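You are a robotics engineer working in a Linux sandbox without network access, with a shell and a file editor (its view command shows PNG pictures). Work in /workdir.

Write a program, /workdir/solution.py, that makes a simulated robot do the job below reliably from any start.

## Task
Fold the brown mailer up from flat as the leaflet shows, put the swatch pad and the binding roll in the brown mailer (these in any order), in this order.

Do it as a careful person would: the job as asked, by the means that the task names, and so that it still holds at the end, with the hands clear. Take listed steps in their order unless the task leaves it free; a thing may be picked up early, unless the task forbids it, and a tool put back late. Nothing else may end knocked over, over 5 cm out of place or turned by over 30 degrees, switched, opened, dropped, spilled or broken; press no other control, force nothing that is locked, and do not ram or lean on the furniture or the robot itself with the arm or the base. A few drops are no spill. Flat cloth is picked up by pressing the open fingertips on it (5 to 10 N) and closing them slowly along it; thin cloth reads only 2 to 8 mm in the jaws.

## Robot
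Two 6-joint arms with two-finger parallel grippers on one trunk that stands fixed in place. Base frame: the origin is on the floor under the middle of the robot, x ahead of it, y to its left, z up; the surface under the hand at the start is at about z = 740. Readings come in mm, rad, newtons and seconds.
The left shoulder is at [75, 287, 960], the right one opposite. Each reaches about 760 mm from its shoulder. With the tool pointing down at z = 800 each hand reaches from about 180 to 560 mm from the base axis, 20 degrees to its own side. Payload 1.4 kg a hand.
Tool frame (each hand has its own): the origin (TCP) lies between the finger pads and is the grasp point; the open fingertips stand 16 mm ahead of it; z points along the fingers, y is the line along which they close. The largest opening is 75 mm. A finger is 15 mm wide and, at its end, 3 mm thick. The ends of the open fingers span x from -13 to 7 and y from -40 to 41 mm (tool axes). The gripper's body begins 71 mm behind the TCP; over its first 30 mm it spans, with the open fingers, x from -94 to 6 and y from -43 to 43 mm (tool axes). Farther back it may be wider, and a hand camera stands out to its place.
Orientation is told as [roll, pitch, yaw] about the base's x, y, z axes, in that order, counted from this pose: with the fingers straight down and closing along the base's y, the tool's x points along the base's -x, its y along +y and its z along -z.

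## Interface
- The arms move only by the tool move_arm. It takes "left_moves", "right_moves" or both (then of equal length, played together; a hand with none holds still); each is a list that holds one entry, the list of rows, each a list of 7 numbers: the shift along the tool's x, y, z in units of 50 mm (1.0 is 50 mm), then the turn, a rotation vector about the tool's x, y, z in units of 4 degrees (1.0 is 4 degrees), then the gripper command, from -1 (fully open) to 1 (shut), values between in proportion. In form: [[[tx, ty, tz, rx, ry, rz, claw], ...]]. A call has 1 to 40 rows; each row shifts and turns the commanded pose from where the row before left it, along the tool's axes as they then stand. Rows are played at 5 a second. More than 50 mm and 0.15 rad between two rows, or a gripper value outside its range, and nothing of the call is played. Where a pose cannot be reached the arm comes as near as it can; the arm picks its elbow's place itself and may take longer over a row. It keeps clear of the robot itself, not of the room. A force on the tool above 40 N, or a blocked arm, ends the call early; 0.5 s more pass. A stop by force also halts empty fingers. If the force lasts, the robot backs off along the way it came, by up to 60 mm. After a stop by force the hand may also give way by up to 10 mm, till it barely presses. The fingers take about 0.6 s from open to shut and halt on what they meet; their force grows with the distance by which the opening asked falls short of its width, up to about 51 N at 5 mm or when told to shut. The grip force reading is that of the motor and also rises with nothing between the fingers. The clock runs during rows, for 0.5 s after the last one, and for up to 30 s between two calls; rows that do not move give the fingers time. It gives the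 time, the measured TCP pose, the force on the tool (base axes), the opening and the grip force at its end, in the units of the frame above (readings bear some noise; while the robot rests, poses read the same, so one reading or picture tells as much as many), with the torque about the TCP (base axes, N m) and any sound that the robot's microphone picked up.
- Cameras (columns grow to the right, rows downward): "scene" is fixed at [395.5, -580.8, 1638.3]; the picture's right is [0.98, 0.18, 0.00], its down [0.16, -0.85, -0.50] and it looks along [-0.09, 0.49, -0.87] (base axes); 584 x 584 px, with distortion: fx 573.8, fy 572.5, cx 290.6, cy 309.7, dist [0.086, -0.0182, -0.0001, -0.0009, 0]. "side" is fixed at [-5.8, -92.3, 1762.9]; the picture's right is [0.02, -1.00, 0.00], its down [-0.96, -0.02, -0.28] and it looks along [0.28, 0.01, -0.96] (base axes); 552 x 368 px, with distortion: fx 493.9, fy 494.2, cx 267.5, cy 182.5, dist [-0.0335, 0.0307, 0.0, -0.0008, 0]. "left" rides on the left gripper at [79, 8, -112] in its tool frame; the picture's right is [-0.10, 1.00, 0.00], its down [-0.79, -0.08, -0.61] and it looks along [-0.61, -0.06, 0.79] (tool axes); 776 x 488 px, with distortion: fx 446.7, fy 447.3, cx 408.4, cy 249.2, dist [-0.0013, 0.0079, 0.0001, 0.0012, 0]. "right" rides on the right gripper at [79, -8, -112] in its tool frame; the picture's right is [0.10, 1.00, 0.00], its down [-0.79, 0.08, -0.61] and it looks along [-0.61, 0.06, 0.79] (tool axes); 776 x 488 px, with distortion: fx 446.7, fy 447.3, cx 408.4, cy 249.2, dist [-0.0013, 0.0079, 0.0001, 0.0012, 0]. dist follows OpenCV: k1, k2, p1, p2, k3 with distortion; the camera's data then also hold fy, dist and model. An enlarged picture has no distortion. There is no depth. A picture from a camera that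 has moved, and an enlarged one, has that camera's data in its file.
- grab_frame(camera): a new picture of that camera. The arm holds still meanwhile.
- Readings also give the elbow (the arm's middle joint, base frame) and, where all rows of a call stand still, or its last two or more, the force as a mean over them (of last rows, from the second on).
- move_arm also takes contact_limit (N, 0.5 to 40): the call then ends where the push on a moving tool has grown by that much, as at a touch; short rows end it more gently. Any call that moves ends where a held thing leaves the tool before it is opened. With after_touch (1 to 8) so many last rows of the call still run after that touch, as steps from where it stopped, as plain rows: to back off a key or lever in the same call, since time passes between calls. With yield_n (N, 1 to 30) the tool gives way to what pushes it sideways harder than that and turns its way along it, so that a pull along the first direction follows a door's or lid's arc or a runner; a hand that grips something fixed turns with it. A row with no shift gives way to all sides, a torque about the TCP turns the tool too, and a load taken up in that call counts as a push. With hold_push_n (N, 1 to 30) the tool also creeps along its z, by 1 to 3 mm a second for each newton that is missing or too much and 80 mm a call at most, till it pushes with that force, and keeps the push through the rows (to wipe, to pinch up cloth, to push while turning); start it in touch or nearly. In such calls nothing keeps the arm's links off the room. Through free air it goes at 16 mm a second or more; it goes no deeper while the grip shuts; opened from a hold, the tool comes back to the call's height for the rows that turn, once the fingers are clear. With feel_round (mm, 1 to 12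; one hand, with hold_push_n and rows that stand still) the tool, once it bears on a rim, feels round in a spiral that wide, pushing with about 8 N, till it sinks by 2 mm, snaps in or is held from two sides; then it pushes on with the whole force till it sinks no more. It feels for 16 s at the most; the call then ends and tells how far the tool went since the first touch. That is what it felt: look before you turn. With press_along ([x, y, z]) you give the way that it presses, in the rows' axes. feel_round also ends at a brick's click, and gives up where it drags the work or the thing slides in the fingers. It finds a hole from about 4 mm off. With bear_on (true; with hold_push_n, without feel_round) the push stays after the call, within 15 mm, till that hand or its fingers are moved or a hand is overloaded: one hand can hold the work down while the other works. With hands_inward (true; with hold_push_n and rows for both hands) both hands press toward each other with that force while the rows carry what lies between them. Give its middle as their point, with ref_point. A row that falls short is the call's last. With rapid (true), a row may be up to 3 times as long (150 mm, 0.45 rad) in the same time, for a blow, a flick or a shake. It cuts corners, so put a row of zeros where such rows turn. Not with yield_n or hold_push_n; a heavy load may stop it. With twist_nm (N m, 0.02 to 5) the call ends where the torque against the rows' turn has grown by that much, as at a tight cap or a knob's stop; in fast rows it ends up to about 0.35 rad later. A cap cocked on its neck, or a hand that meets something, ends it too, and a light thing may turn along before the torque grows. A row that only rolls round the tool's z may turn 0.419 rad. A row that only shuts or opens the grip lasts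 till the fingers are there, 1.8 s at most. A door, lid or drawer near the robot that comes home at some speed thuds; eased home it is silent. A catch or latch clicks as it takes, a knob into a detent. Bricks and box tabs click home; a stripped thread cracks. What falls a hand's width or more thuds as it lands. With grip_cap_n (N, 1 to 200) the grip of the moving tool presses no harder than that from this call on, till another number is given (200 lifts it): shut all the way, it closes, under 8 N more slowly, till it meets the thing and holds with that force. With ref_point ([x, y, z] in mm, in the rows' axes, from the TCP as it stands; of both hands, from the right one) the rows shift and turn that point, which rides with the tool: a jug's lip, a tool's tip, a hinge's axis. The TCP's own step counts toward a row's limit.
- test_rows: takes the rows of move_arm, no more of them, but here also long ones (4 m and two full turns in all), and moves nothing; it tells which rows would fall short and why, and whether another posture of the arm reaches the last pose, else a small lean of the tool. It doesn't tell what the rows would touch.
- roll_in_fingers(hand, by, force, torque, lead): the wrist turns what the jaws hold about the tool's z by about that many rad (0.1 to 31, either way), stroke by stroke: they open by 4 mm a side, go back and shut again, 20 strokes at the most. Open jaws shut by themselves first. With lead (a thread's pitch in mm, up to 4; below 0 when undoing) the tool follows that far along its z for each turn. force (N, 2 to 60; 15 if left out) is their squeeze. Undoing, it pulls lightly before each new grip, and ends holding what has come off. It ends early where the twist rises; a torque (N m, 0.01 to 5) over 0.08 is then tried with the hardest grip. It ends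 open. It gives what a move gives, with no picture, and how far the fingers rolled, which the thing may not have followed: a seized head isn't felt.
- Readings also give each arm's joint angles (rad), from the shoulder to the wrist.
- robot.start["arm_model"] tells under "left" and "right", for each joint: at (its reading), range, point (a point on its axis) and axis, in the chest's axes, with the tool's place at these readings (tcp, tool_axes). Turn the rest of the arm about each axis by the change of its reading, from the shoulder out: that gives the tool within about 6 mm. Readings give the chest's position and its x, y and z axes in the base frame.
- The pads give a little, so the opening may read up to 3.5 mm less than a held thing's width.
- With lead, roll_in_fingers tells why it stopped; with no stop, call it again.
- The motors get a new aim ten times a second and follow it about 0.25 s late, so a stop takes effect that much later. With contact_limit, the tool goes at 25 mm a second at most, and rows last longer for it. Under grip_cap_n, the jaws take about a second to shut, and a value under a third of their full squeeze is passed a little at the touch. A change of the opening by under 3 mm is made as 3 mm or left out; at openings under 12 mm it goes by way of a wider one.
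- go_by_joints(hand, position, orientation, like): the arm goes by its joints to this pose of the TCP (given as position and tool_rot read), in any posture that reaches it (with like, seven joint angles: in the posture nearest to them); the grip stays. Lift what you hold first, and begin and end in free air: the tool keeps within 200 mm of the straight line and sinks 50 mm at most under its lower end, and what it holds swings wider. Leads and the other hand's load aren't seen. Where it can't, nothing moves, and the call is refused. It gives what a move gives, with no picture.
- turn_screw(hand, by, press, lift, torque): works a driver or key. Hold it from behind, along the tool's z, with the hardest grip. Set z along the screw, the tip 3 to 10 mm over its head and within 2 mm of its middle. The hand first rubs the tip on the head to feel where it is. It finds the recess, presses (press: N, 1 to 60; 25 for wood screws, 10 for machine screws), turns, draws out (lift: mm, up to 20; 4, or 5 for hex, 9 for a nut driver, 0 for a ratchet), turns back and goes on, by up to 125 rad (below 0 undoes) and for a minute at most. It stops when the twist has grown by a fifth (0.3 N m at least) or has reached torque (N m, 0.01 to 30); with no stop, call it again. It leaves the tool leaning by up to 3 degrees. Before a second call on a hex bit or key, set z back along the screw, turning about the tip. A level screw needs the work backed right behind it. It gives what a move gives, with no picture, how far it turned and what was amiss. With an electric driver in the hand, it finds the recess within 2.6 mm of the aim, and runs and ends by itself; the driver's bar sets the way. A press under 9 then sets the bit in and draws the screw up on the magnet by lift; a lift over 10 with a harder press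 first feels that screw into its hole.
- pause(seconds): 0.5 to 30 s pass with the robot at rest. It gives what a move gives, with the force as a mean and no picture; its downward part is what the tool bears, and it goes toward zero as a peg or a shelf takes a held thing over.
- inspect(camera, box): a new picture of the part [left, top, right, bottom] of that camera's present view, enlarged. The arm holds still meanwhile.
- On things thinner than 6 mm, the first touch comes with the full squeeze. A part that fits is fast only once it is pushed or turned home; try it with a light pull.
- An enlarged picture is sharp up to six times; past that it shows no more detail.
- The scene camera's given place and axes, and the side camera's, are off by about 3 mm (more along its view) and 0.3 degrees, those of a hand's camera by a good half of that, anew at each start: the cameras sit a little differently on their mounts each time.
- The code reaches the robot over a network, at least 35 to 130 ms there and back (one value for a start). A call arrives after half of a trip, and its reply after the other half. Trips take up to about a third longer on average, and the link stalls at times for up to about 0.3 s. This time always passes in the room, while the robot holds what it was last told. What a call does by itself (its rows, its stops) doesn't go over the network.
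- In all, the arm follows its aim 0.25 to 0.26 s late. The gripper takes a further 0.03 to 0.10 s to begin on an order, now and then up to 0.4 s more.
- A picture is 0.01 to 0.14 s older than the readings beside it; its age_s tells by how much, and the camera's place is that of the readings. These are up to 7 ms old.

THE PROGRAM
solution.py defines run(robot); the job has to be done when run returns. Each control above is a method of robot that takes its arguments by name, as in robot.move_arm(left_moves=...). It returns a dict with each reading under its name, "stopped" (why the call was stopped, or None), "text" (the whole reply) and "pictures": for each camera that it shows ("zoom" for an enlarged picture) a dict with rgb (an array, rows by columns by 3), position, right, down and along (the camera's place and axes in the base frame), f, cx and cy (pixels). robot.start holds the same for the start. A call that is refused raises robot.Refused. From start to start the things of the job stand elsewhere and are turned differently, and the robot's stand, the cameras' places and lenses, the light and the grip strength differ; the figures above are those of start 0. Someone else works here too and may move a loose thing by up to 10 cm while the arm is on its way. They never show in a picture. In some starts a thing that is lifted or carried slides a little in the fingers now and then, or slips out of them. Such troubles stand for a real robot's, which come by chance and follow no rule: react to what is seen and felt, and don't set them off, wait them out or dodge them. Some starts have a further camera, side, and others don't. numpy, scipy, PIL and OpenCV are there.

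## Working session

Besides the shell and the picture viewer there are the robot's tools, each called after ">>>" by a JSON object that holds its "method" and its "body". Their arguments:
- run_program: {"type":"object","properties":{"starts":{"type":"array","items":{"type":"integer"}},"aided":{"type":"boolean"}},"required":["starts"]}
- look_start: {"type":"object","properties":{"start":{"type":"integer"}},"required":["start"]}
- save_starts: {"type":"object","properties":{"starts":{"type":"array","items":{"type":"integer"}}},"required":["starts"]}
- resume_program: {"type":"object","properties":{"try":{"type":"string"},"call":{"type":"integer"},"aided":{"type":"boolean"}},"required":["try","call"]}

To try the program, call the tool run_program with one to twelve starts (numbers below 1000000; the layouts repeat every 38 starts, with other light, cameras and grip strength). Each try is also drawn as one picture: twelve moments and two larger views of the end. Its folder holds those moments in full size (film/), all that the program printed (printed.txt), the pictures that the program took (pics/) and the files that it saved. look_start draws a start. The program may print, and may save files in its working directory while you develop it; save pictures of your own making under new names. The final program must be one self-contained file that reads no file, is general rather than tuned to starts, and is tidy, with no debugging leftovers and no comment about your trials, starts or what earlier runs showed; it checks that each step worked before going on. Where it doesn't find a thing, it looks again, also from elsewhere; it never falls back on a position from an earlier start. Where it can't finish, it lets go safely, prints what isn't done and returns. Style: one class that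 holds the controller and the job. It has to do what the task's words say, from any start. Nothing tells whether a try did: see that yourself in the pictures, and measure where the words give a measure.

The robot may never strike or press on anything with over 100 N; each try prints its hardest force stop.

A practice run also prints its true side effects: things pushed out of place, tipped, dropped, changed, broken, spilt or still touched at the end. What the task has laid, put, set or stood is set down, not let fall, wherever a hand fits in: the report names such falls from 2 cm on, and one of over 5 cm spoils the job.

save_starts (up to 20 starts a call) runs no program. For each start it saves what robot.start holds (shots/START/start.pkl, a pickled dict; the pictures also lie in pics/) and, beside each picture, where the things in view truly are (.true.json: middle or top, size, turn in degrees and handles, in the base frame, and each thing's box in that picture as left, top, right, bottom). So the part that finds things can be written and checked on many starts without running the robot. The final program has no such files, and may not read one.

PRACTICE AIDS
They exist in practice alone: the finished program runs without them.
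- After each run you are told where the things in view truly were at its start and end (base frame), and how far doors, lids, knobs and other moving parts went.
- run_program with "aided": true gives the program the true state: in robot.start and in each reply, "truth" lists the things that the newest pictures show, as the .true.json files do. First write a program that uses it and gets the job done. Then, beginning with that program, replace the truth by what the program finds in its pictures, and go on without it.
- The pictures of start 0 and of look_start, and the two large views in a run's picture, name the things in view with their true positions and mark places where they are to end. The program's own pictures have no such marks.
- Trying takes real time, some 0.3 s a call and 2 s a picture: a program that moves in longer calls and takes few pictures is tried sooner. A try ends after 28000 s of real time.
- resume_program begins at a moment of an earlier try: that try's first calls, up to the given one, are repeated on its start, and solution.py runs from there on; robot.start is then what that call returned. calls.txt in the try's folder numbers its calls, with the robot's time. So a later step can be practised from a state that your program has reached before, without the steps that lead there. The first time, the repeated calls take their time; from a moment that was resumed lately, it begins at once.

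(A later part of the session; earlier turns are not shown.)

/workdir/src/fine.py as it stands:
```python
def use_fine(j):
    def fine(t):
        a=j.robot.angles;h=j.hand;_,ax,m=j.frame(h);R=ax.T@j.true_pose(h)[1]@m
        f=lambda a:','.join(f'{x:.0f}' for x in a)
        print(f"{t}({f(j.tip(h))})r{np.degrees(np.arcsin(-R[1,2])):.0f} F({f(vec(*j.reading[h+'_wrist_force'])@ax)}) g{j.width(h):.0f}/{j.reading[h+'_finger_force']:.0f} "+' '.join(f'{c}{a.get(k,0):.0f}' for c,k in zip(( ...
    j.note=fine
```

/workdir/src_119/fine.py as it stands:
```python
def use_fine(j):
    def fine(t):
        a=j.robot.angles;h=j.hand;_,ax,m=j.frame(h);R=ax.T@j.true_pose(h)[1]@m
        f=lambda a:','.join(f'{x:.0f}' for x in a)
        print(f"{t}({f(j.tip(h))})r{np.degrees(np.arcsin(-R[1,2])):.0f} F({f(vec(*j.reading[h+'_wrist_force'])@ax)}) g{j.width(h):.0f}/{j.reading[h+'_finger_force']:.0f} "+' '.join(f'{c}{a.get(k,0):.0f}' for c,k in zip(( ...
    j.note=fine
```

>>> {"method": "run_program", "body": {"starts": [0,11,20,31,28,5], "aided": true}}

```text
start 0: the program ran to its end; ended at 394 s after 243 calls; force stops 3, the hardest at 40 N; side effects: mailer is still touched; picture: runs/120_start0/film.png
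truly, at the start (base frame, mm): brown mailer middle [264.0, 113.0, 741.0], turned -97.0 degrees; swatch pad middle [365.0, -191.0, 752.0], turned 107.0 degrees; brown mailer inside top [268.0, 113.0, 743.0], turned -97.0 degrees; binding roll middle [259.0, -192.0, 756.0], turned -101.0 degrees; brown mailer front wall middle [171.0, 124.0, 741.0], turned to 0.0 degrees (shut 90.0, open 0.0); brown mailer right outer wall middle [248.0, -18.0, 741.0], turned to 0.0 degrees (shut 90.0, open 0.0); brown mailer back wall middle [356.0, 102.0, 741.0], turned to -0.0 degrees (shut 90.0, open 0.0); tray middle [289.0, -385.0, 767.0], turned -90.0 degrees; brown mailer right front ear middle [157.0, -4.0, 741.0], turned to -0.0 degrees (shut 90.0, open 0.0); brown mailer right wall top middle [244.0, -51.0, 741.0], turned to 0.0 degrees (shut 90.0, open 0.0); brown mailer right back ear middle [340.0, -25.0, 741.0], turned to 0.0 degrees (shut 90.0, open 0.0); brown mailer right inner wall middle [240.0, -82.0, 741.0], turned to 0.0 degrees (shut 90.0, open 0.0); brown mailer left outer wall middle [279.0, 245.0, 741.0], turned to 0.0 degrees (shut 90.0, open 0.0); brown mailer left front ear middle [188.0, 252.0, 741.0], turned to -0.0 degrees (shut 90.0, open 0.0); brown mailer left back ear middle [370.0, 230.0, 741.0], turned to 0.0 degrees (shut 90.0, open 0.0); brown mailer lid middle [447.0, 91.0, 741.0], turned to -0.0 degrees (shut 90.0, open 0.0)
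truly, at the end (base frame, mm): brown mailer middle [394.0, 111.0, 742.0], turned -86.0 degrees; swatch pad middle [365.0, -191.0, 752.0], turned 107.0 degrees; brown mailer inside top [398.0, 111.0, 743.0], turned -86.0 degrees; binding roll middle [259.0, -192.0, 756.0], turned -101.0 degrees; brown mailer right front ear middle [313.0, -24.0, 750.0], turned to 0.3 degrees (shut 90.0, open 0.0); brown mailer front wall middle [303.0, 104.0, 750.0], turned to 16.6 degrees (shut 90.0, open 0.0); brown mailer right outer wall middle [404.0, -22.0, 742.0], turned to 0.1 degrees (shut 90.0, open 0.0); brown mailer right wall top middle [406.0, -54.0, 742.0], turned to 0.1 degrees (shut 90.0, open 0.0); brown mailer right inner wall middle [408.0, -86.0, 742.0], turned to -0.0 degrees (shut 90.0, open 0.0); brown mailer right back ear middle [494.0, -11.0, 748.0], turned to 0.1 degrees (shut 90.0, open 0.0); brown mailer left inner wall middle [380.0, 307.0, 742.0], turned to -0.0 degrees (shut 90.0, open 0.0); brown mailer left front ear middle [294.0, 232.0, 749.0], turned to 0.0 degrees (shut 90.0, open 0.0); brown mailer back wall middle [486.0, 117.0, 748.0], turned to 13.6 degrees (shut 90.0, open 0.0); brown mailer left wall top middle [382.0, 275.0, 742.0], turned to 0.0 degrees (shut 90.0, open 0.0); brown mailer left outer wall middle [385.0, 243.0, 742.0], turned to 0.4 degrees (shut 90.0, open 0.0); brown mailer left back ear middle [476.0, 245.0, 748.0], turned to 0.2 degrees (shut 90.0, open 0.0)
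truly, parts that move: brown mailer front wall turns from 90 (shut) to 0 (open) degrees: 0 at the start, 0 to 41.4 on the way, 16.6 at the end; brown mailer right outer wall turns from 90 (shut) to 0 (open) degrees: 0 at the start, 0 to 0.6 on the way, 0.1 at the end; brown mailer back wall turns from 90 (shut) to 0 (open) degrees: -0 at the start, -0.1 to 38.6 on the way, 13.6 at the end; brown mailer right front ear turns from 90 (shut) to 0 (open) degrees: -0 at the start, -0 to 0.4 on the way, 0.3 at the end; brown mailer right wall top turns from 90 (shut) to 0 (open) degrees: 0 at the start, 0 to 0.4 on the way, 0.1 at the end; brown mailer right back ear turns from 90 (shut) to 0 (open) degrees: 0 at the start, 0 to 0.1 on the way, 0.1 at the end; brown mailer right inner wall turns from 90 (shut) to 0 (open) degrees: 0 at the start, 0 to 0 on the way, -0 at the end; brown mailer left outer wall turns from 90 (shut) to 0 (open) degrees: 0 at the start, 0 to 0.6 on the way, 0.4 at the end

start 11: the program ran to its end; ended at 850 s after 436 calls; force stops 3, the hardest at 46 N; side effects: none; picture: runs/120_start11/film.png
truly, at the start (base frame, mm): brown mailer middle [285.0, 270.0, 741.0], turned -93.0 degrees; swatch pad middle [414.0, 10.0, 752.0], turned 32.0 degrees; brown mailer inside top [289.0, 269.0, 743.0], turned -93.0 degrees; binding roll middle [278.0, -19.0, 756.0], turned -172.0 degrees; tray middle [339.0, -235.0, 767.0], turned -90.0 degrees; brown mailer left wall top middle [294.0, 434.0, 741.0], turned to 0.0 degrees (shut 90.0, open 0.0); brown mailer left outer wall middle [292.0, 402.0, 741.0], turned to 0.0 degrees (shut 90.0, open 0.0); brown mailer left inner wall middle [296.0, 466.0, 741.0], turned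 to 0.0 degrees (shut 90.0, open 0.0); brown mailer left back ear middle [383.0, 393.0, 741.0], turned to 0.0 degrees (shut 90.0, open 0.0); green tag middle [505.0, -420.0, 780.0], turned -90.0 degrees; brown mailer left front ear middle [200.0, 403.0, 741.0], turned to -0.0 degrees (shut 90.0, open 0.0); brown mailer left lid wing middle [477.0, 372.0, 741.0], turned to 0.0 degrees (shut 90.0, open 0.0); brown mailer back wall middle [378.0, 264.0, 741.0], turned to -0.0 degrees (shut 90.0, open 0.0); cloth middle [330.0, -579.0, 741.0], its own corners [[195.0, -392.0, 741.0], [196.0, -752.0, 742.0], [456.0, -761.0, 741.0], [455.0, -401.0, 741.0]], 100% lying open; red tag middle [565.0, -420.0, 780.0], turned -90.0 degrees; brown mailer front wall middle [192.0, 275.0, 741.0], turned to 0.0 degrees (shut 90.0, open 0.0)
truly, at the end (base frame, mm): brown mailer middle [389.0, 219.0, 741.0], turned -79.0 degrees; swatch pad middle [462.0, -69.0, 752.0], turned 0.0 degrees; brown mailer inside top [393.0, 220.0, 743.0], turned -79.0 degrees; binding roll middle [278.0, -19.0, 756.0], turned -172.0 degrees; brown mailer front wall middle [320.0, 206.0, 769.0], turned to 76.7 degrees (shut 90.0, open 0.0); brown mailer left outer wall middle [365.0, 350.0, 742.0], turned to 0.0 degrees (shut 90.0, open 0.0); brown mailer left front ear middle [292.0, 331.0, 767.0], turned to -9.9 degrees (shut 90.0, open 0.0); brown mailer back wall middle [458.0, 232.0, 770.0], turned to 78.0 degrees (shut 90.0, open 0.0); brown mailer left wall top middle [358.0, 381.0, 742.0], turned to 0.1 degrees (shut 90.0, open 0.0); brown mailer left back ear middle [443.0, 359.0, 767.0], turned to -19.1 degrees (shut 90.0, open 0.0); brown mailer left inner wall middle [353.0, 413.0, 742.0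], turned to -0.1 degrees (shut 90.0, open 0.0); brown mailer right front ear middle [366.0, 112.0, 775.0], turned to 88.3 degrees (shut 90.0, open 0.0); brown mailer lid middle [477.0, 236.0, 859.0], turned to -0.3 degrees (shut 90.0, open 0.0); brown mailer right back ear middle [449.0, 128.0, 775.0], turned to 88.8 degrees (shut 90.0, open 0.0); brown mailer left lid wing middle [456.0, 348.0, 861.0], turned to 1.0 degrees (shut 90.0, open 0.0); brown mailer right inner wall middle [426.0, 26.0, 742.0], turned to -0.1 degrees (shut 90.0, open 0.0)
truly, parts that move: brown mailer left wall top turns from 90 (shut) to 0 (open) degrees: 0 at the start, 0 to 0.4 on the way, 0.1 at the end; brown mailer left outer wall turns from 90 (shut) to 0 (open) degrees: 0 at the start, 0 to 0.3 on the way, 0 at the end; brown mailer left inner wall turns from 90 (shut) to 0 (open) degrees: 0 at the start, -0.1 to 0 on the way, -0.1 at the end; brown mailer left back ear turns from 90 (shut) to 0 (open) degrees: 0 at the start, -37.8 to 2.4 on the way, -19.1 at the end; brown mailer left front ear turns from 90 (shut) to 0 (open) degrees: -0 at the start, -23 to 0.1 on the way, -9.9 at the end; brown mailer left lid wing turns from 90 (shut) to 0 (open) degrees: 0 at the start, -0.3 to 4.5 on the way, 1 at the end; brown mailer back wall turns from 90 (shut) to 0 (open) degrees: -0 at the start, -0 to 149.1 on the way, 78 at the end; brown mailer front wall turns from 90 (shut) to 0 (open) degrees: 0 at the start, 0 to 144.5 on the way, 76.7 at the end

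start 20: the program ran to its end; ended at 469 s after 279 calls; force stops 1, the hardest at 40 N; side effects: mailer is still touched; picture: runs/120_start20/film.png
truly, at the start (base frame, mm): brown mailer middle [426.0, 260.0, 741.0], turned -70.0 degrees; swatch pad middle [574.0, -34.0, 752.0], turned 54.0 degrees; brown mailer inside top [430.0, 261.0, 743.0], turned -70.0 degrees; binding roll middle [428.0, -23.0, 756.0], turned -144.0 degrees; brown mailer front wall middle [339.0, 228.0, 741.0], turned to 0.0 degrees (shut 90.0, open 0.0); brown mailer left front ear middle [296.0, 349.0, 741.0], turned to -0.0 degrees (shut 90.0, open 0.0); brown mailer left outer wall middle [381.0, 384.0, 741.0], turned to 0.0 degrees (shut 90.0, open 0.0); brown mailer right front ear middle [383.0, 108.0, 741.0], turned to -0.0 degrees (shut 90.0, open 0.0); cloth middle [480.0, -579.0, 741.0], its own corners [[345.0, -392.0, 741.0], [346.0, -752.0, 742.0], [606.0, -761.0, 741.0], [606.0, -401.0, 741.0]], 100% lying open; brown mailer left wall top middle [370.0, 415.0, 741.0], turned to 0.0 degrees (shut 90.0, open 0.0); brown mailer right outer wall middle [471.0, 135.0, 741.0], turned to 0.0 degrees (shut 90.0, open 0.0); brown mailer left inner wall middle [359.0, 445.0, 741.0], turned to 0.0 degrees (shut 90.0, open 0.0); tray middle [489.0, -235.0, 767.0], turned -90.0 degrees; brown mailer back wall middle [514.0, 291.0, 741.0], turned to -0.0 degrees (shut 90.0, open 0.0); brown mailer right wall top middle [482.0, 105.0, 741.0], turned to 0.0 degrees (shut 90.0, open 0.0); brown mailer left back ear middle [469.0, 412.0, 741.0], turned to 0.0 degrees (shut 90.0, open 0.0)
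truly, at the end (base frame, mm): brown mailer middle [359.0, 196.0, 741.0], turned -73.0 degrees; swatch pad middle [574.0, -34.0, 752.0], turned 54.0 degrees; brown mailer inside top [363.0, 198.0, 743.0], turned -73.0 degrees; binding roll middle [327.0, -19.0, 756.0], turned -161.0 degrees; brown mailer back wall middle [448.0, 224.0, 743.0], turned to 3.2 degrees (shut 90.0, open 0.0); brown mailer right outer wall middle [398.0, 70.0, 742.0], turned to 0.2 degrees (shut 90.0, open 0.0); brown mailer right back ear middle [484.0, 101.0, 743.0], turned to 0.3 degrees (shut 90.0, open 0.0); brown mailer front wall middle [271.0, 169.0, 749.0], turned to 15.0 degrees (shut 90.0, open 0.0); brown mailer right wall top middle [407.0, 39.0, 742.0], turned to -0.0 degrees (shut 90.0, open 0.0); brown mailer lid middle [535.0, 250.0, 747.0], turned to -0.7 degrees (shut 90.0, open 0.0); brown mailer right front ear middle [310.0, 47.0, 749.0], turned to 0.4 degrees (shut 90.0, open 0.0); brown mailer left outer wall middle [320.0, 323.0, 742.0], turned to 0.2 degrees (shut 90.0, open 0.0); brown mailer right inner wall middle [417.0, 8.0, 742.0], turned to -0.0 degrees (shut 90.0, open 0.0); brown mailer left back ear middle [409.0, 346.0, 743.0], turned to 0.1 degrees (shut 90.0, open 0.0); brown mailer right lid wing middle [570.0, 143.0, 748.0], turned to 0.2 degrees (shut 90.0, open 0.0); brown mailer left inner wall middle [301.0, 384.0, 742.0], turned to -0.0 degrees (shut 90.0, open 0.0)
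truly, parts that move: brown mailer front wall turns from 90 (shut) to 0 (open) degrees: 0 at the start, -0.8 to 39.3 on the way, 15 at the end; brown mailer left front ear turns from 90 (shut) to 0 (open) degrees: -0 at the start, -0 to 1 on the way, 0.7 at the end; brown mailer left outer wall turns from 90 (shut) to 0 (open) degrees: 0 at the start, 0 to 0.7 on the way, 0.2 at the end; brown mailer right front ear turns from 90 (shut) to 0 (open) degrees: -0 at the start, -0 to 0.5 on the way, 0.4 at the end; brown mailer left wall top turns from 90 (shut) to 0 (open) degrees: 0 at the start, 0 to 0.2 on the way, 0.1 at the end; brown mailer right outer wall turns from 90 (shut) to 0 (open) degrees: 0 at the start, -0.5 to 0.3 on the way, 0.2 at the end; brown mailer left inner wall turns from 90 (shut) to 0 (open) degrees: 0 at the start, 0 to 0 on the way, -0 at the end; brown mailer back wall turns from 90 (shut) to 0 (open) degrees: -0 at the start, -0.1 to 23.7 on the way, 3.2 at the end

start 31: the program ran to its end; ended at 833 s after 484 calls; force stops 6, the hardest at 42 N; side effects: mailer is still touched; picture: runs/120_start31/film.png
truly, at the start (base frame, mm): brown mailer middle [422.0, -22.0, 741.0], turned -70.0 degrees; swatch pad middle [375.0, -246.0, 752.0], turned -159.0 degrees; brown mailer inside top [426.0, -21.0, 743.0], turned -70.0 degrees; binding roll middle [254.0, -223.0, 756.0], turned 75.0 degrees; brown mailer right front ear middle [380.0, -175.0, 741.0], turned to -0.0 degrees (shut 90.0, open 0.0); brown mailer right wall top middle [479.0, -177.0, 741.0], turned to 0.0 degrees (shut 90.0, open 0.0); brown mailer right outer wall middle [468.0, -147.0, 741.0], turned to 0.0 degrees (shut 90.0, open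 0.0); brown mailer right inner wall middle [490.0, -207.0, 741.0], turned to 0.0 degrees (shut 90.0, open 0.0); brown mailer front wall middle [335.0, -54.0, 741.0], turned to 0.0 degrees (shut 90.0, open 0.0); tray middle [389.0, -435.0, 767.0], turned -90.0 degrees; brown mailer right back ear middle [553.0, -111.0, 741.0], turned to 0.0 degrees (shut 90.0, open 0.0); brown mailer left inner wall middle [355.0, 162.0, 741.0], turned to 0.0 degrees (shut 90.0, open 0.0); door lever middle [714.0, 511.0, 1021.0], turned to -0.0 degrees (shut 0.0, open 40.0); brown mailer left wall top middle [365.0, 132.0, 741.0], turned to 0.0 degrees (shut 90.0, open 0.0); brown mailer left front ear middle [292.0, 67.0, 741.0], turned to -0.0 degrees (shut 90.0, open 0.0); brown mailer back wall middle [510.0, 10.0, 741.0], turned to -0.0 degrees (shut 90.0, open 0.0)
truly, at the end (base frame, mm): brown mailer middle [423.0, 67.0, 741.0], turned -76.0 degrees; swatch pad middle [375.0, -246.0, 752.0], turned -159.0 degrees; brown mailer inside top [427.0, 68.0, 743.0], turned -76.0 degrees; binding roll middle [254.0, -223.0, 756.0], turned 75.0 degrees; brown mailer back wall middle [492.0, 84.0, 770.0], turned to 76.0 degrees (shut 90.0, open 0.0); brown mailer left outer wall middle [390.0, 195.0, 742.0], turned to 0.0 degrees (shut 90.0, open 0.0); brown mailer left back ear middle [465.0, 210.0, 767.0], turned to -12.4 degrees (shut 90.0, open 0.0); brown mailer front wall middle [334.0, 44.0, 749.0], turned to 14.4 degrees (shut 90.0, open 0.0); brown mailer left wall top middle [382.0, 226.0, 742.0], turned to 0.0 degrees (shut 90.0, open 0.0); brown mailer lid middle [520.0, 92.0, 856.0], turned to -6.7 degrees (shut 90.0, open 0.0); brown mailer left front ear middle [303.0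, 169.0, 748.0], turned to 0.1 degrees (shut 90.0, open 0.0); brown mailer left lid wing middle [492.0, 202.0, 858.0], turned to 1.2 degrees (shut 90.0, open 0.0); brown mailer left inner wall middle [374.0, 257.0, 742.0], turned to -0.1 degrees (shut 90.0, open 0.0); brown mailer right outer wall middle [456.0, -62.0, 742.0], turned to 0.2 degrees (shut 90.0, open 0.0); brown mailer right inner wall middle [472.0, -124.0, 742.0], turned to -0.1 degrees (shut 90.0, open 0.0); brown mailer right back ear middle [529.0, -38.0, 767.0], turned to -12.3 degrees (shut 90.0, open 0.0)
truly, parts that move: brown mailer right front ear turns from 90 (shut) to 0 (open) degrees: -0 at the start, -0 to 1.1 on the way, 0.6 at the end; brown mailer right wall top turns from 90 (shut) to 0 (open) degrees: 0 at the start, 0 to 0.4 on the way, 0 at the end; brown mailer right outer wall turns from 90 (shut) to 0 (open) degrees: 0 at the start, 0 to 2.5 on the way, 0.2 at the end; brown mailer right inner wall turns from 90 (shut) to 0 (open) degrees: 0 at the start, -0.1 to 0 on the way, -0.1 at the end; brown mailer front wall turns from 90 (shut) to 0 (open) degrees: 0 at the start, 0 to 75 on the way, 14.4 at the end; brown mailer right back ear turns from 90 (shut) to 0 (open) degrees: 0 at the start, -26.6 to 1.2 on the way, -12.3 at the end; brown mailer left inner wall turns from 90 (shut) to 0 (open) degrees: 0 at the start, -0.1 to 0 on the way, -0.1 at the end; door lever turns from 0 (shut) to 40 (open) degrees: -0 at the start, -0 to -0 on the way, -0 at the end

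start 28: the program ran to its end; ended at 404 s after 245 calls; force stops 5, the hardest at 51 N; side effects: mailer is still touched; picture: runs/120_start28/film.png
truly, at the start (base frame, mm): brown mailer middle [342.0, 189.0, 741.0], turned -65.0 degrees; swatch pad middle [400.0, -65.0, 752.0], turned 21.0 degrees; brown mailer inside top [345.0, 190.0, 743.0], turned -65.0 degrees; binding roll middle [240.0, -64.0, 756.0], turned -55.0 degrees; tray middle [289.0, -335.0, 767.0], turned -90.0 degrees; brown mailer left outer wall middle [285.0, 309.0, 741.0], turned to 0.0 degrees (shut 90.0, open 0.0); brown mailer front wall middle [258.0, 149.0, 741.0], turned to 0.0 degrees (shut 90.0, open 0.0); brown mailer back wall middle [426.0, 228.0, 741.0], turned to -0.0 degrees (shut 90.0, open 0.0); brown mailer left wall top middle [271.0, 338.0, 741.0], turned to 0.0 degrees (shut 90.0, open 0.0); brown mailer left front ear middle [204.0, 266.0, 741.0], turned to -0.0 degrees (shut 90.0, open 0.0); brown mailer left back ear middle [370.0, 344.0, 741.0], turned to 0.0 degrees (shut 90.0, open 0.0); brown mailer left inner wall middle [258.0, 367.0, 741.0], turned to 0.0 degrees (shut 90.0, open 0.0); green tag middle [455.0, -520.0, 780.0], turned -90.0 degrees; brown mailer right outer wall middle [398.0, 69.0, 741.0], turned to 0.0 degrees (shut 90.0, open 0.0); brown mailer lid middle [509.0, 267.0, 741.0], turned to -0.0 degrees (shut 90.0, open 0.0); brown mailer right front ear middle [313.0, 33.0, 741.0], turned to -0.0 degrees (shut 90.0, open 0.0)
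truly, at the end (base frame, mm): brown mailer middle [386.0, 173.0, 741.0], turned -81.0 degrees; swatch pad middle [332.0, -134.0, 752.0], turned -59.0 degrees; brown mailer inside top [390.0, 174.0, 743.0], turned -81.0 degrees; binding roll middle [240.0, -64.0, 756.0], turned -55.0 degrees; brown mailer front wall middle [295.0, 160.0, 749.0], turned to 14.9 degrees (shut 90.0, open 0.0); brown mailer right outer wall middle [406.0, 42.0, 741.0], turned to 0.0 degrees (shut 90.0, open 0.0); brown mailer right front ear middle [315.0, 33.0, 749.0], turned to 0.2 degrees (shut 90.0, open 0.0); brown mailer left lid wing middle [549.0, 313.0, 770.0], turned to -0.0 degrees (shut 90.0, open 0.0); brown mailer right wall top middle [410.0, 10.0, 742.0], turned to 0.0 degrees (shut 90.0, open 0.0); brown mailer back wall middle [477.0, 187.0, 749.0], turned to 14.1 degrees (shut 90.0, open 0.0); brown mailer right inner wall middle [415.0, -21.0, 742.0], turned to -0.1 degrees (shut 90.0, open 0.0); brown mailer right back ear middle [495.0, 60.0, 748.0], turned to 0.4 degrees (shut 90.0, open 0.0); brown mailer left back ear middle [456.0, 314.0, 748.0], turned to 0.1 degrees (shut 90.0, open 0.0); brown mailer lid middle [565.0, 201.0, 770.0], turned to -1.1 degrees (shut 90.0, open 0.0); brown mailer left front ear middle [277.0, 287.0, 749.0], turned to 0.0 degrees (shut 90.0, open 0.0); brown mailer left outer wall middle [366.0, 304.0, 742.0], turned to 0.0 degrees (shut 90.0, open 0.0)
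truly, parts that move: brown mailer left outer wall turns from 90 (shut) to 0 (open) degrees: 0 at the start, -0.1 to 0.7 on the way, 0 at the end; brown mailer front wall turns from 90 (shut) to 0 (open) degrees: 0 at the start, 0 to 38.8 on the way, 14.9 at the end; brown mailer back wall turns from 90 (shut) to 0 (open) degrees: -0 at the start, -0.1 to 38.6 on the way, 14.1 at the end; brown mailer left wall top turns from 90 (shut) to 0 (open) degrees: 0 at the start, 0 to 0.3 on the way, 0.1 at the end; brown mailer left front ear turns from 90 (shut) to 0 (open) degrees: -0 at the start, -0 to 0.1 on the way, 0 at the end; brown mailer left back ear turns from 90 (shut) to 0 (open) degrees: 0 at the start, -2.2 to 1.2 on the way, 0.1 at the end; brown mailer left inner wall turns from 90 (shut) to 0 (open) degrees: 0 at the start, 0 to 0 on the way, -0 at the end; brown mailer right outer wall turns from 90 (shut) to 0 (open) degrees: 0 at the start, 0 to 2 on the way, 0 at the end

start 5: the program ran to its end; ended at 1145 s after 637 calls; force stops 5, the hardest at 45 N; side effects: mailer is still touched; picture: runs/120_start5/film.png
truly, at the start (base frame, mm): brown mailer middle [385.0, 141.0, 741.0], turned -86.0 degrees; swatch pad middle [573.0, -130.0, 752.0], turned -44.0 degrees; brown mailer inside top [389.0, 141.0, 743.0], turned -86.0 degrees; binding roll middle [434.0, -136.0, 756.0], turned 24.0 degrees; brown mailer front wall middle [292.0, 134.0, 741.0], turned to 0.0 degrees (shut 90.0, open 0.0); brown mailer right front ear middle [303.0, 6.0, 741.0], turned to -0.0 degrees (shut 90.0, open 0.0); brown mailer right outer wall middle [395.0, 9.0, 741.0], turned to 0.0 degrees (shut 90.0, open 0.0); brown mailer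 left front ear middle [283.0, 262.0, 741.0], turned to -0.0 degrees (shut 90.0, open 0.0); brown mailer left outer wall middle [374.0, 273.0, 741.0], turned to 0.0 degrees (shut 90.0, open 0.0); brown mailer right wall top middle [397.0, -23.0, 741.0], turned to 0.0 degrees (shut 90.0, open 0.0); brown mailer back wall middle [477.0, 148.0, 741.0], turned to -0.0 degrees (shut 90.0, open 0.0); brown mailer left wall top middle [372.0, 305.0, 741.0], turned to 0.0 degrees (shut 90.0, open 0.0); brown mailer right inner wall middle [400.0, -55.0, 741.0], turned to 0.0 degrees (shut 90.0, open 0.0); brown mailer right back ear middle [486.0, 20.0, 741.0], turned to 0.0 degrees (shut 90.0, open 0.0); brown mailer left back ear middle [466.0, 276.0, 741.0], turned to 0.0 degrees (shut 90.0, open 0.0); brown mailer left inner wall middle [369.0, 337.0, 741.0], turned to 0.0 degrees (shut 90.0, open 0.0)
truly, at the end (base frame, mm): brown mailer middle [384.0, 147.0, 741.0], turned -82.0 degrees; swatch pad middle [573.0, -130.0, 752.0], turned -44.0 degrees; brown mailer inside top [388.0, 148.0, 743.0], turned -82.0 degrees; binding roll middle [465.0, -194.0, 756.0], turned 131.0 degrees; brown mailer left front ear middle [334.0, 241.0, 770.0], turned to 89.5 degrees (shut 90.0, open 0.0); brown mailer left inner wall middle [371.0, 243.0, 771.0], turned to 85.8 degrees (shut 90.0, open 0.0); brown mailer front wall middle [320.0, 138.0, 770.0], turned to 87.8 degrees (shut 90.0, open 0.0); brown mailer left outer wall middle [370.0, 250.0, 771.0], turned to 89.5 degrees (shut 90.0, open 0.0); brown mailer left wall top middle [371.0, 246.0, 799.0], turned to 93.5 degrees (shut 90.0, open 0.0); brown mailer left back ear middle [406.0, 251.0, 770.0], turned to 89.6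 degrees (shut 90.0, open 0.0); brown mailer back wall middle [448.0, 156.0, 771.0], turned to 88.9 degrees (shut 90.0, open 0.0); brown mailer lid middle [450.0, 156.0, 862.0], turned to -0.4 degrees (shut 90.0, open 0.0); brown mailer right inner wall middle [409.0, -36.0, 775.0], turned to 5.3 degrees (shut 90.0, open 0.0); brown mailer right front ear middle [362.0, 35.0, 770.0], turned to 74.4 degrees (shut 90.0, open 0.0); brown mailer left lid wing middle [435.0, 268.0, 864.0], turned to 0.7 degrees (shut 90.0, open 0.0); brown mailer right back ear middle [434.0, 53.0, 770.0], turned to 89.6 degrees (shut 90.0, open 0.0)
truly, parts that move: brown mailer front wall turns from 90 (shut) to 0 (open) degrees: 0 at the start, 0 to 148.9 on the way, 87.8 at the end; brown mailer right front ear turns from 90 (shut) to 0 (open) degrees: -0 at the start, -37.3 to 149.3 on the way, 74.4 at the end; brown mailer right outer wall turns from 90 (shut) to 0 (open) degrees: 0 at the start, 0 to 6.7 on the way, 6.7 at the end; brown mailer left front ear turns from 90 (shut) to 0 (open) degrees: -0 at the start, -37.3 to 159.3 on the way, 89.5 at the end; brown mailer left outer wall turns from 90 (shut) to 0 (open) degrees: 0 at the start, 0 to 91.6 on the way, 89.5 at the end; brown mailer right wall top turns from 90 (shut) to 0 (open) degrees: 0 at the start, -0.1 to 39.3 on the way, 38 at the end; brown mailer back wall turns from 90 (shut) to 0 (open) degrees: -0 at the start, -0.1 to 150.7 on the way, 88.9 at the end; brown mailer left wall top turns from 90 (shut) to 0 (open) degrees: 0 at the start, 0 to 113.7 on the way, 93.5 at the end
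```

```bash
cd /workdir; ls; wc -l src/*.py; cat g.sh h.sh f.sh b.sh
```

```text
b.sh
cal.py
caldata.py
cho.py
dev.py
dry.py
e.py
e1_.py
ed.py
f.sh
fits.pkl
g.sh
geo.py
grid0.pkl
grid1.pkl
h.sh
layouts.pkl
lib.py
mk.sh
mont.py
n.sh
o1.txt
o2.txt
off.py
pics
r.sh
runs
scan0.pkl
scan1.pkl
sh.py
shots
smoke.py
solution.py
src
src_088
src_093
src_099
src_114
src_119
start0
sweep.pkl
t1.py
t10.py
t11.py
t12.py
t13.py
t14.py
t15.py
t16.py
t17.py
t18.py
t19.py
t2.py
t20.py
t21.py
t22.py
t23.py
t24.py
t25.py
t26.py
t27.py
t3.py
t30.py
t31.py
t32.py
t33.py
t34.py
t35.py
t36.py
t37.py
t38.py
t39.py
t4.py
t40.py
t41.py
t42.py
t43.py
t44.py
t5.py
t50.py
t51.py
t52.py
t6.py
t60.py
t61.py
t62.py
t63.py
t64.py
t65.py
t66.py
t67.py
t68.py
t69.py
t7.py
t70.py
t71.py
t72.py
t73.py
t74.py
t75.py
t76.py
t77.py
t78.py
t79.py
t8.py
t80.py
t81.py
t82.py
t83.py
t84.py
t85.py
t86.py
t87.py
t88.py
t9.py
t90.py
t91.py
t92.py
top.py
v
vis.py
  274 src/a2_eye.py
  132 src/a3_room.py
  221 src/a_head.py
  266 src/b_arm.py
  114 src/c_see.py
  441 src/d_job.py
  376 src/e_pack.py
    3 src/exp.py
    6 src/fine.py
  104 src/harness.py
 1937 total
#!/bin/bash
W=${W:-110} ./f.sh $1 | grep -v "saw" | grep -vE "\] (160,64|128,82|101,89|86,85|93,75|107,68|119,58|145,62|150,66|122,74|104,77|86,76|lift4|lift12|lift22|lift31|leg|probe|over1|slid:)"
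#!/bin/bash
# compact crease log
W=${W:-120} ./f.sh $1 | grep -v saw | sed -E 's/\[ *(-?[0-9]+)\.[0-9]* +(-?[0-9]+)\.[0-9]* +(-?[0-9]+)\.[0-9]* *\]: [lr]\([^)]*\)/@\1,\3/; s/ +/ /g' | awk '{ if ($2 ~ /^(probe|roll|down)/) {$1=""; printf "%s|", $0} else print "\n" $0 }' | grep -v '^$'
#!/bin/bash
# f.sh run_dir_glob [pattern]
cat runs/$1*/notes.txt | grep -E "${2:-.}" | sed -E 's/ e\([^)]*\)//; s/leg \[[^]]*\] \[[^]]*\]/leg/' | cut -c1-${W:-110}
cat src/a_head.py src/a2_eye.py src/a3_room.py src/b_arm.py src/c_see.py src/d_job.py src/e_pack.py src/harness.py src/fine.py src/exp.py > solution.py
```

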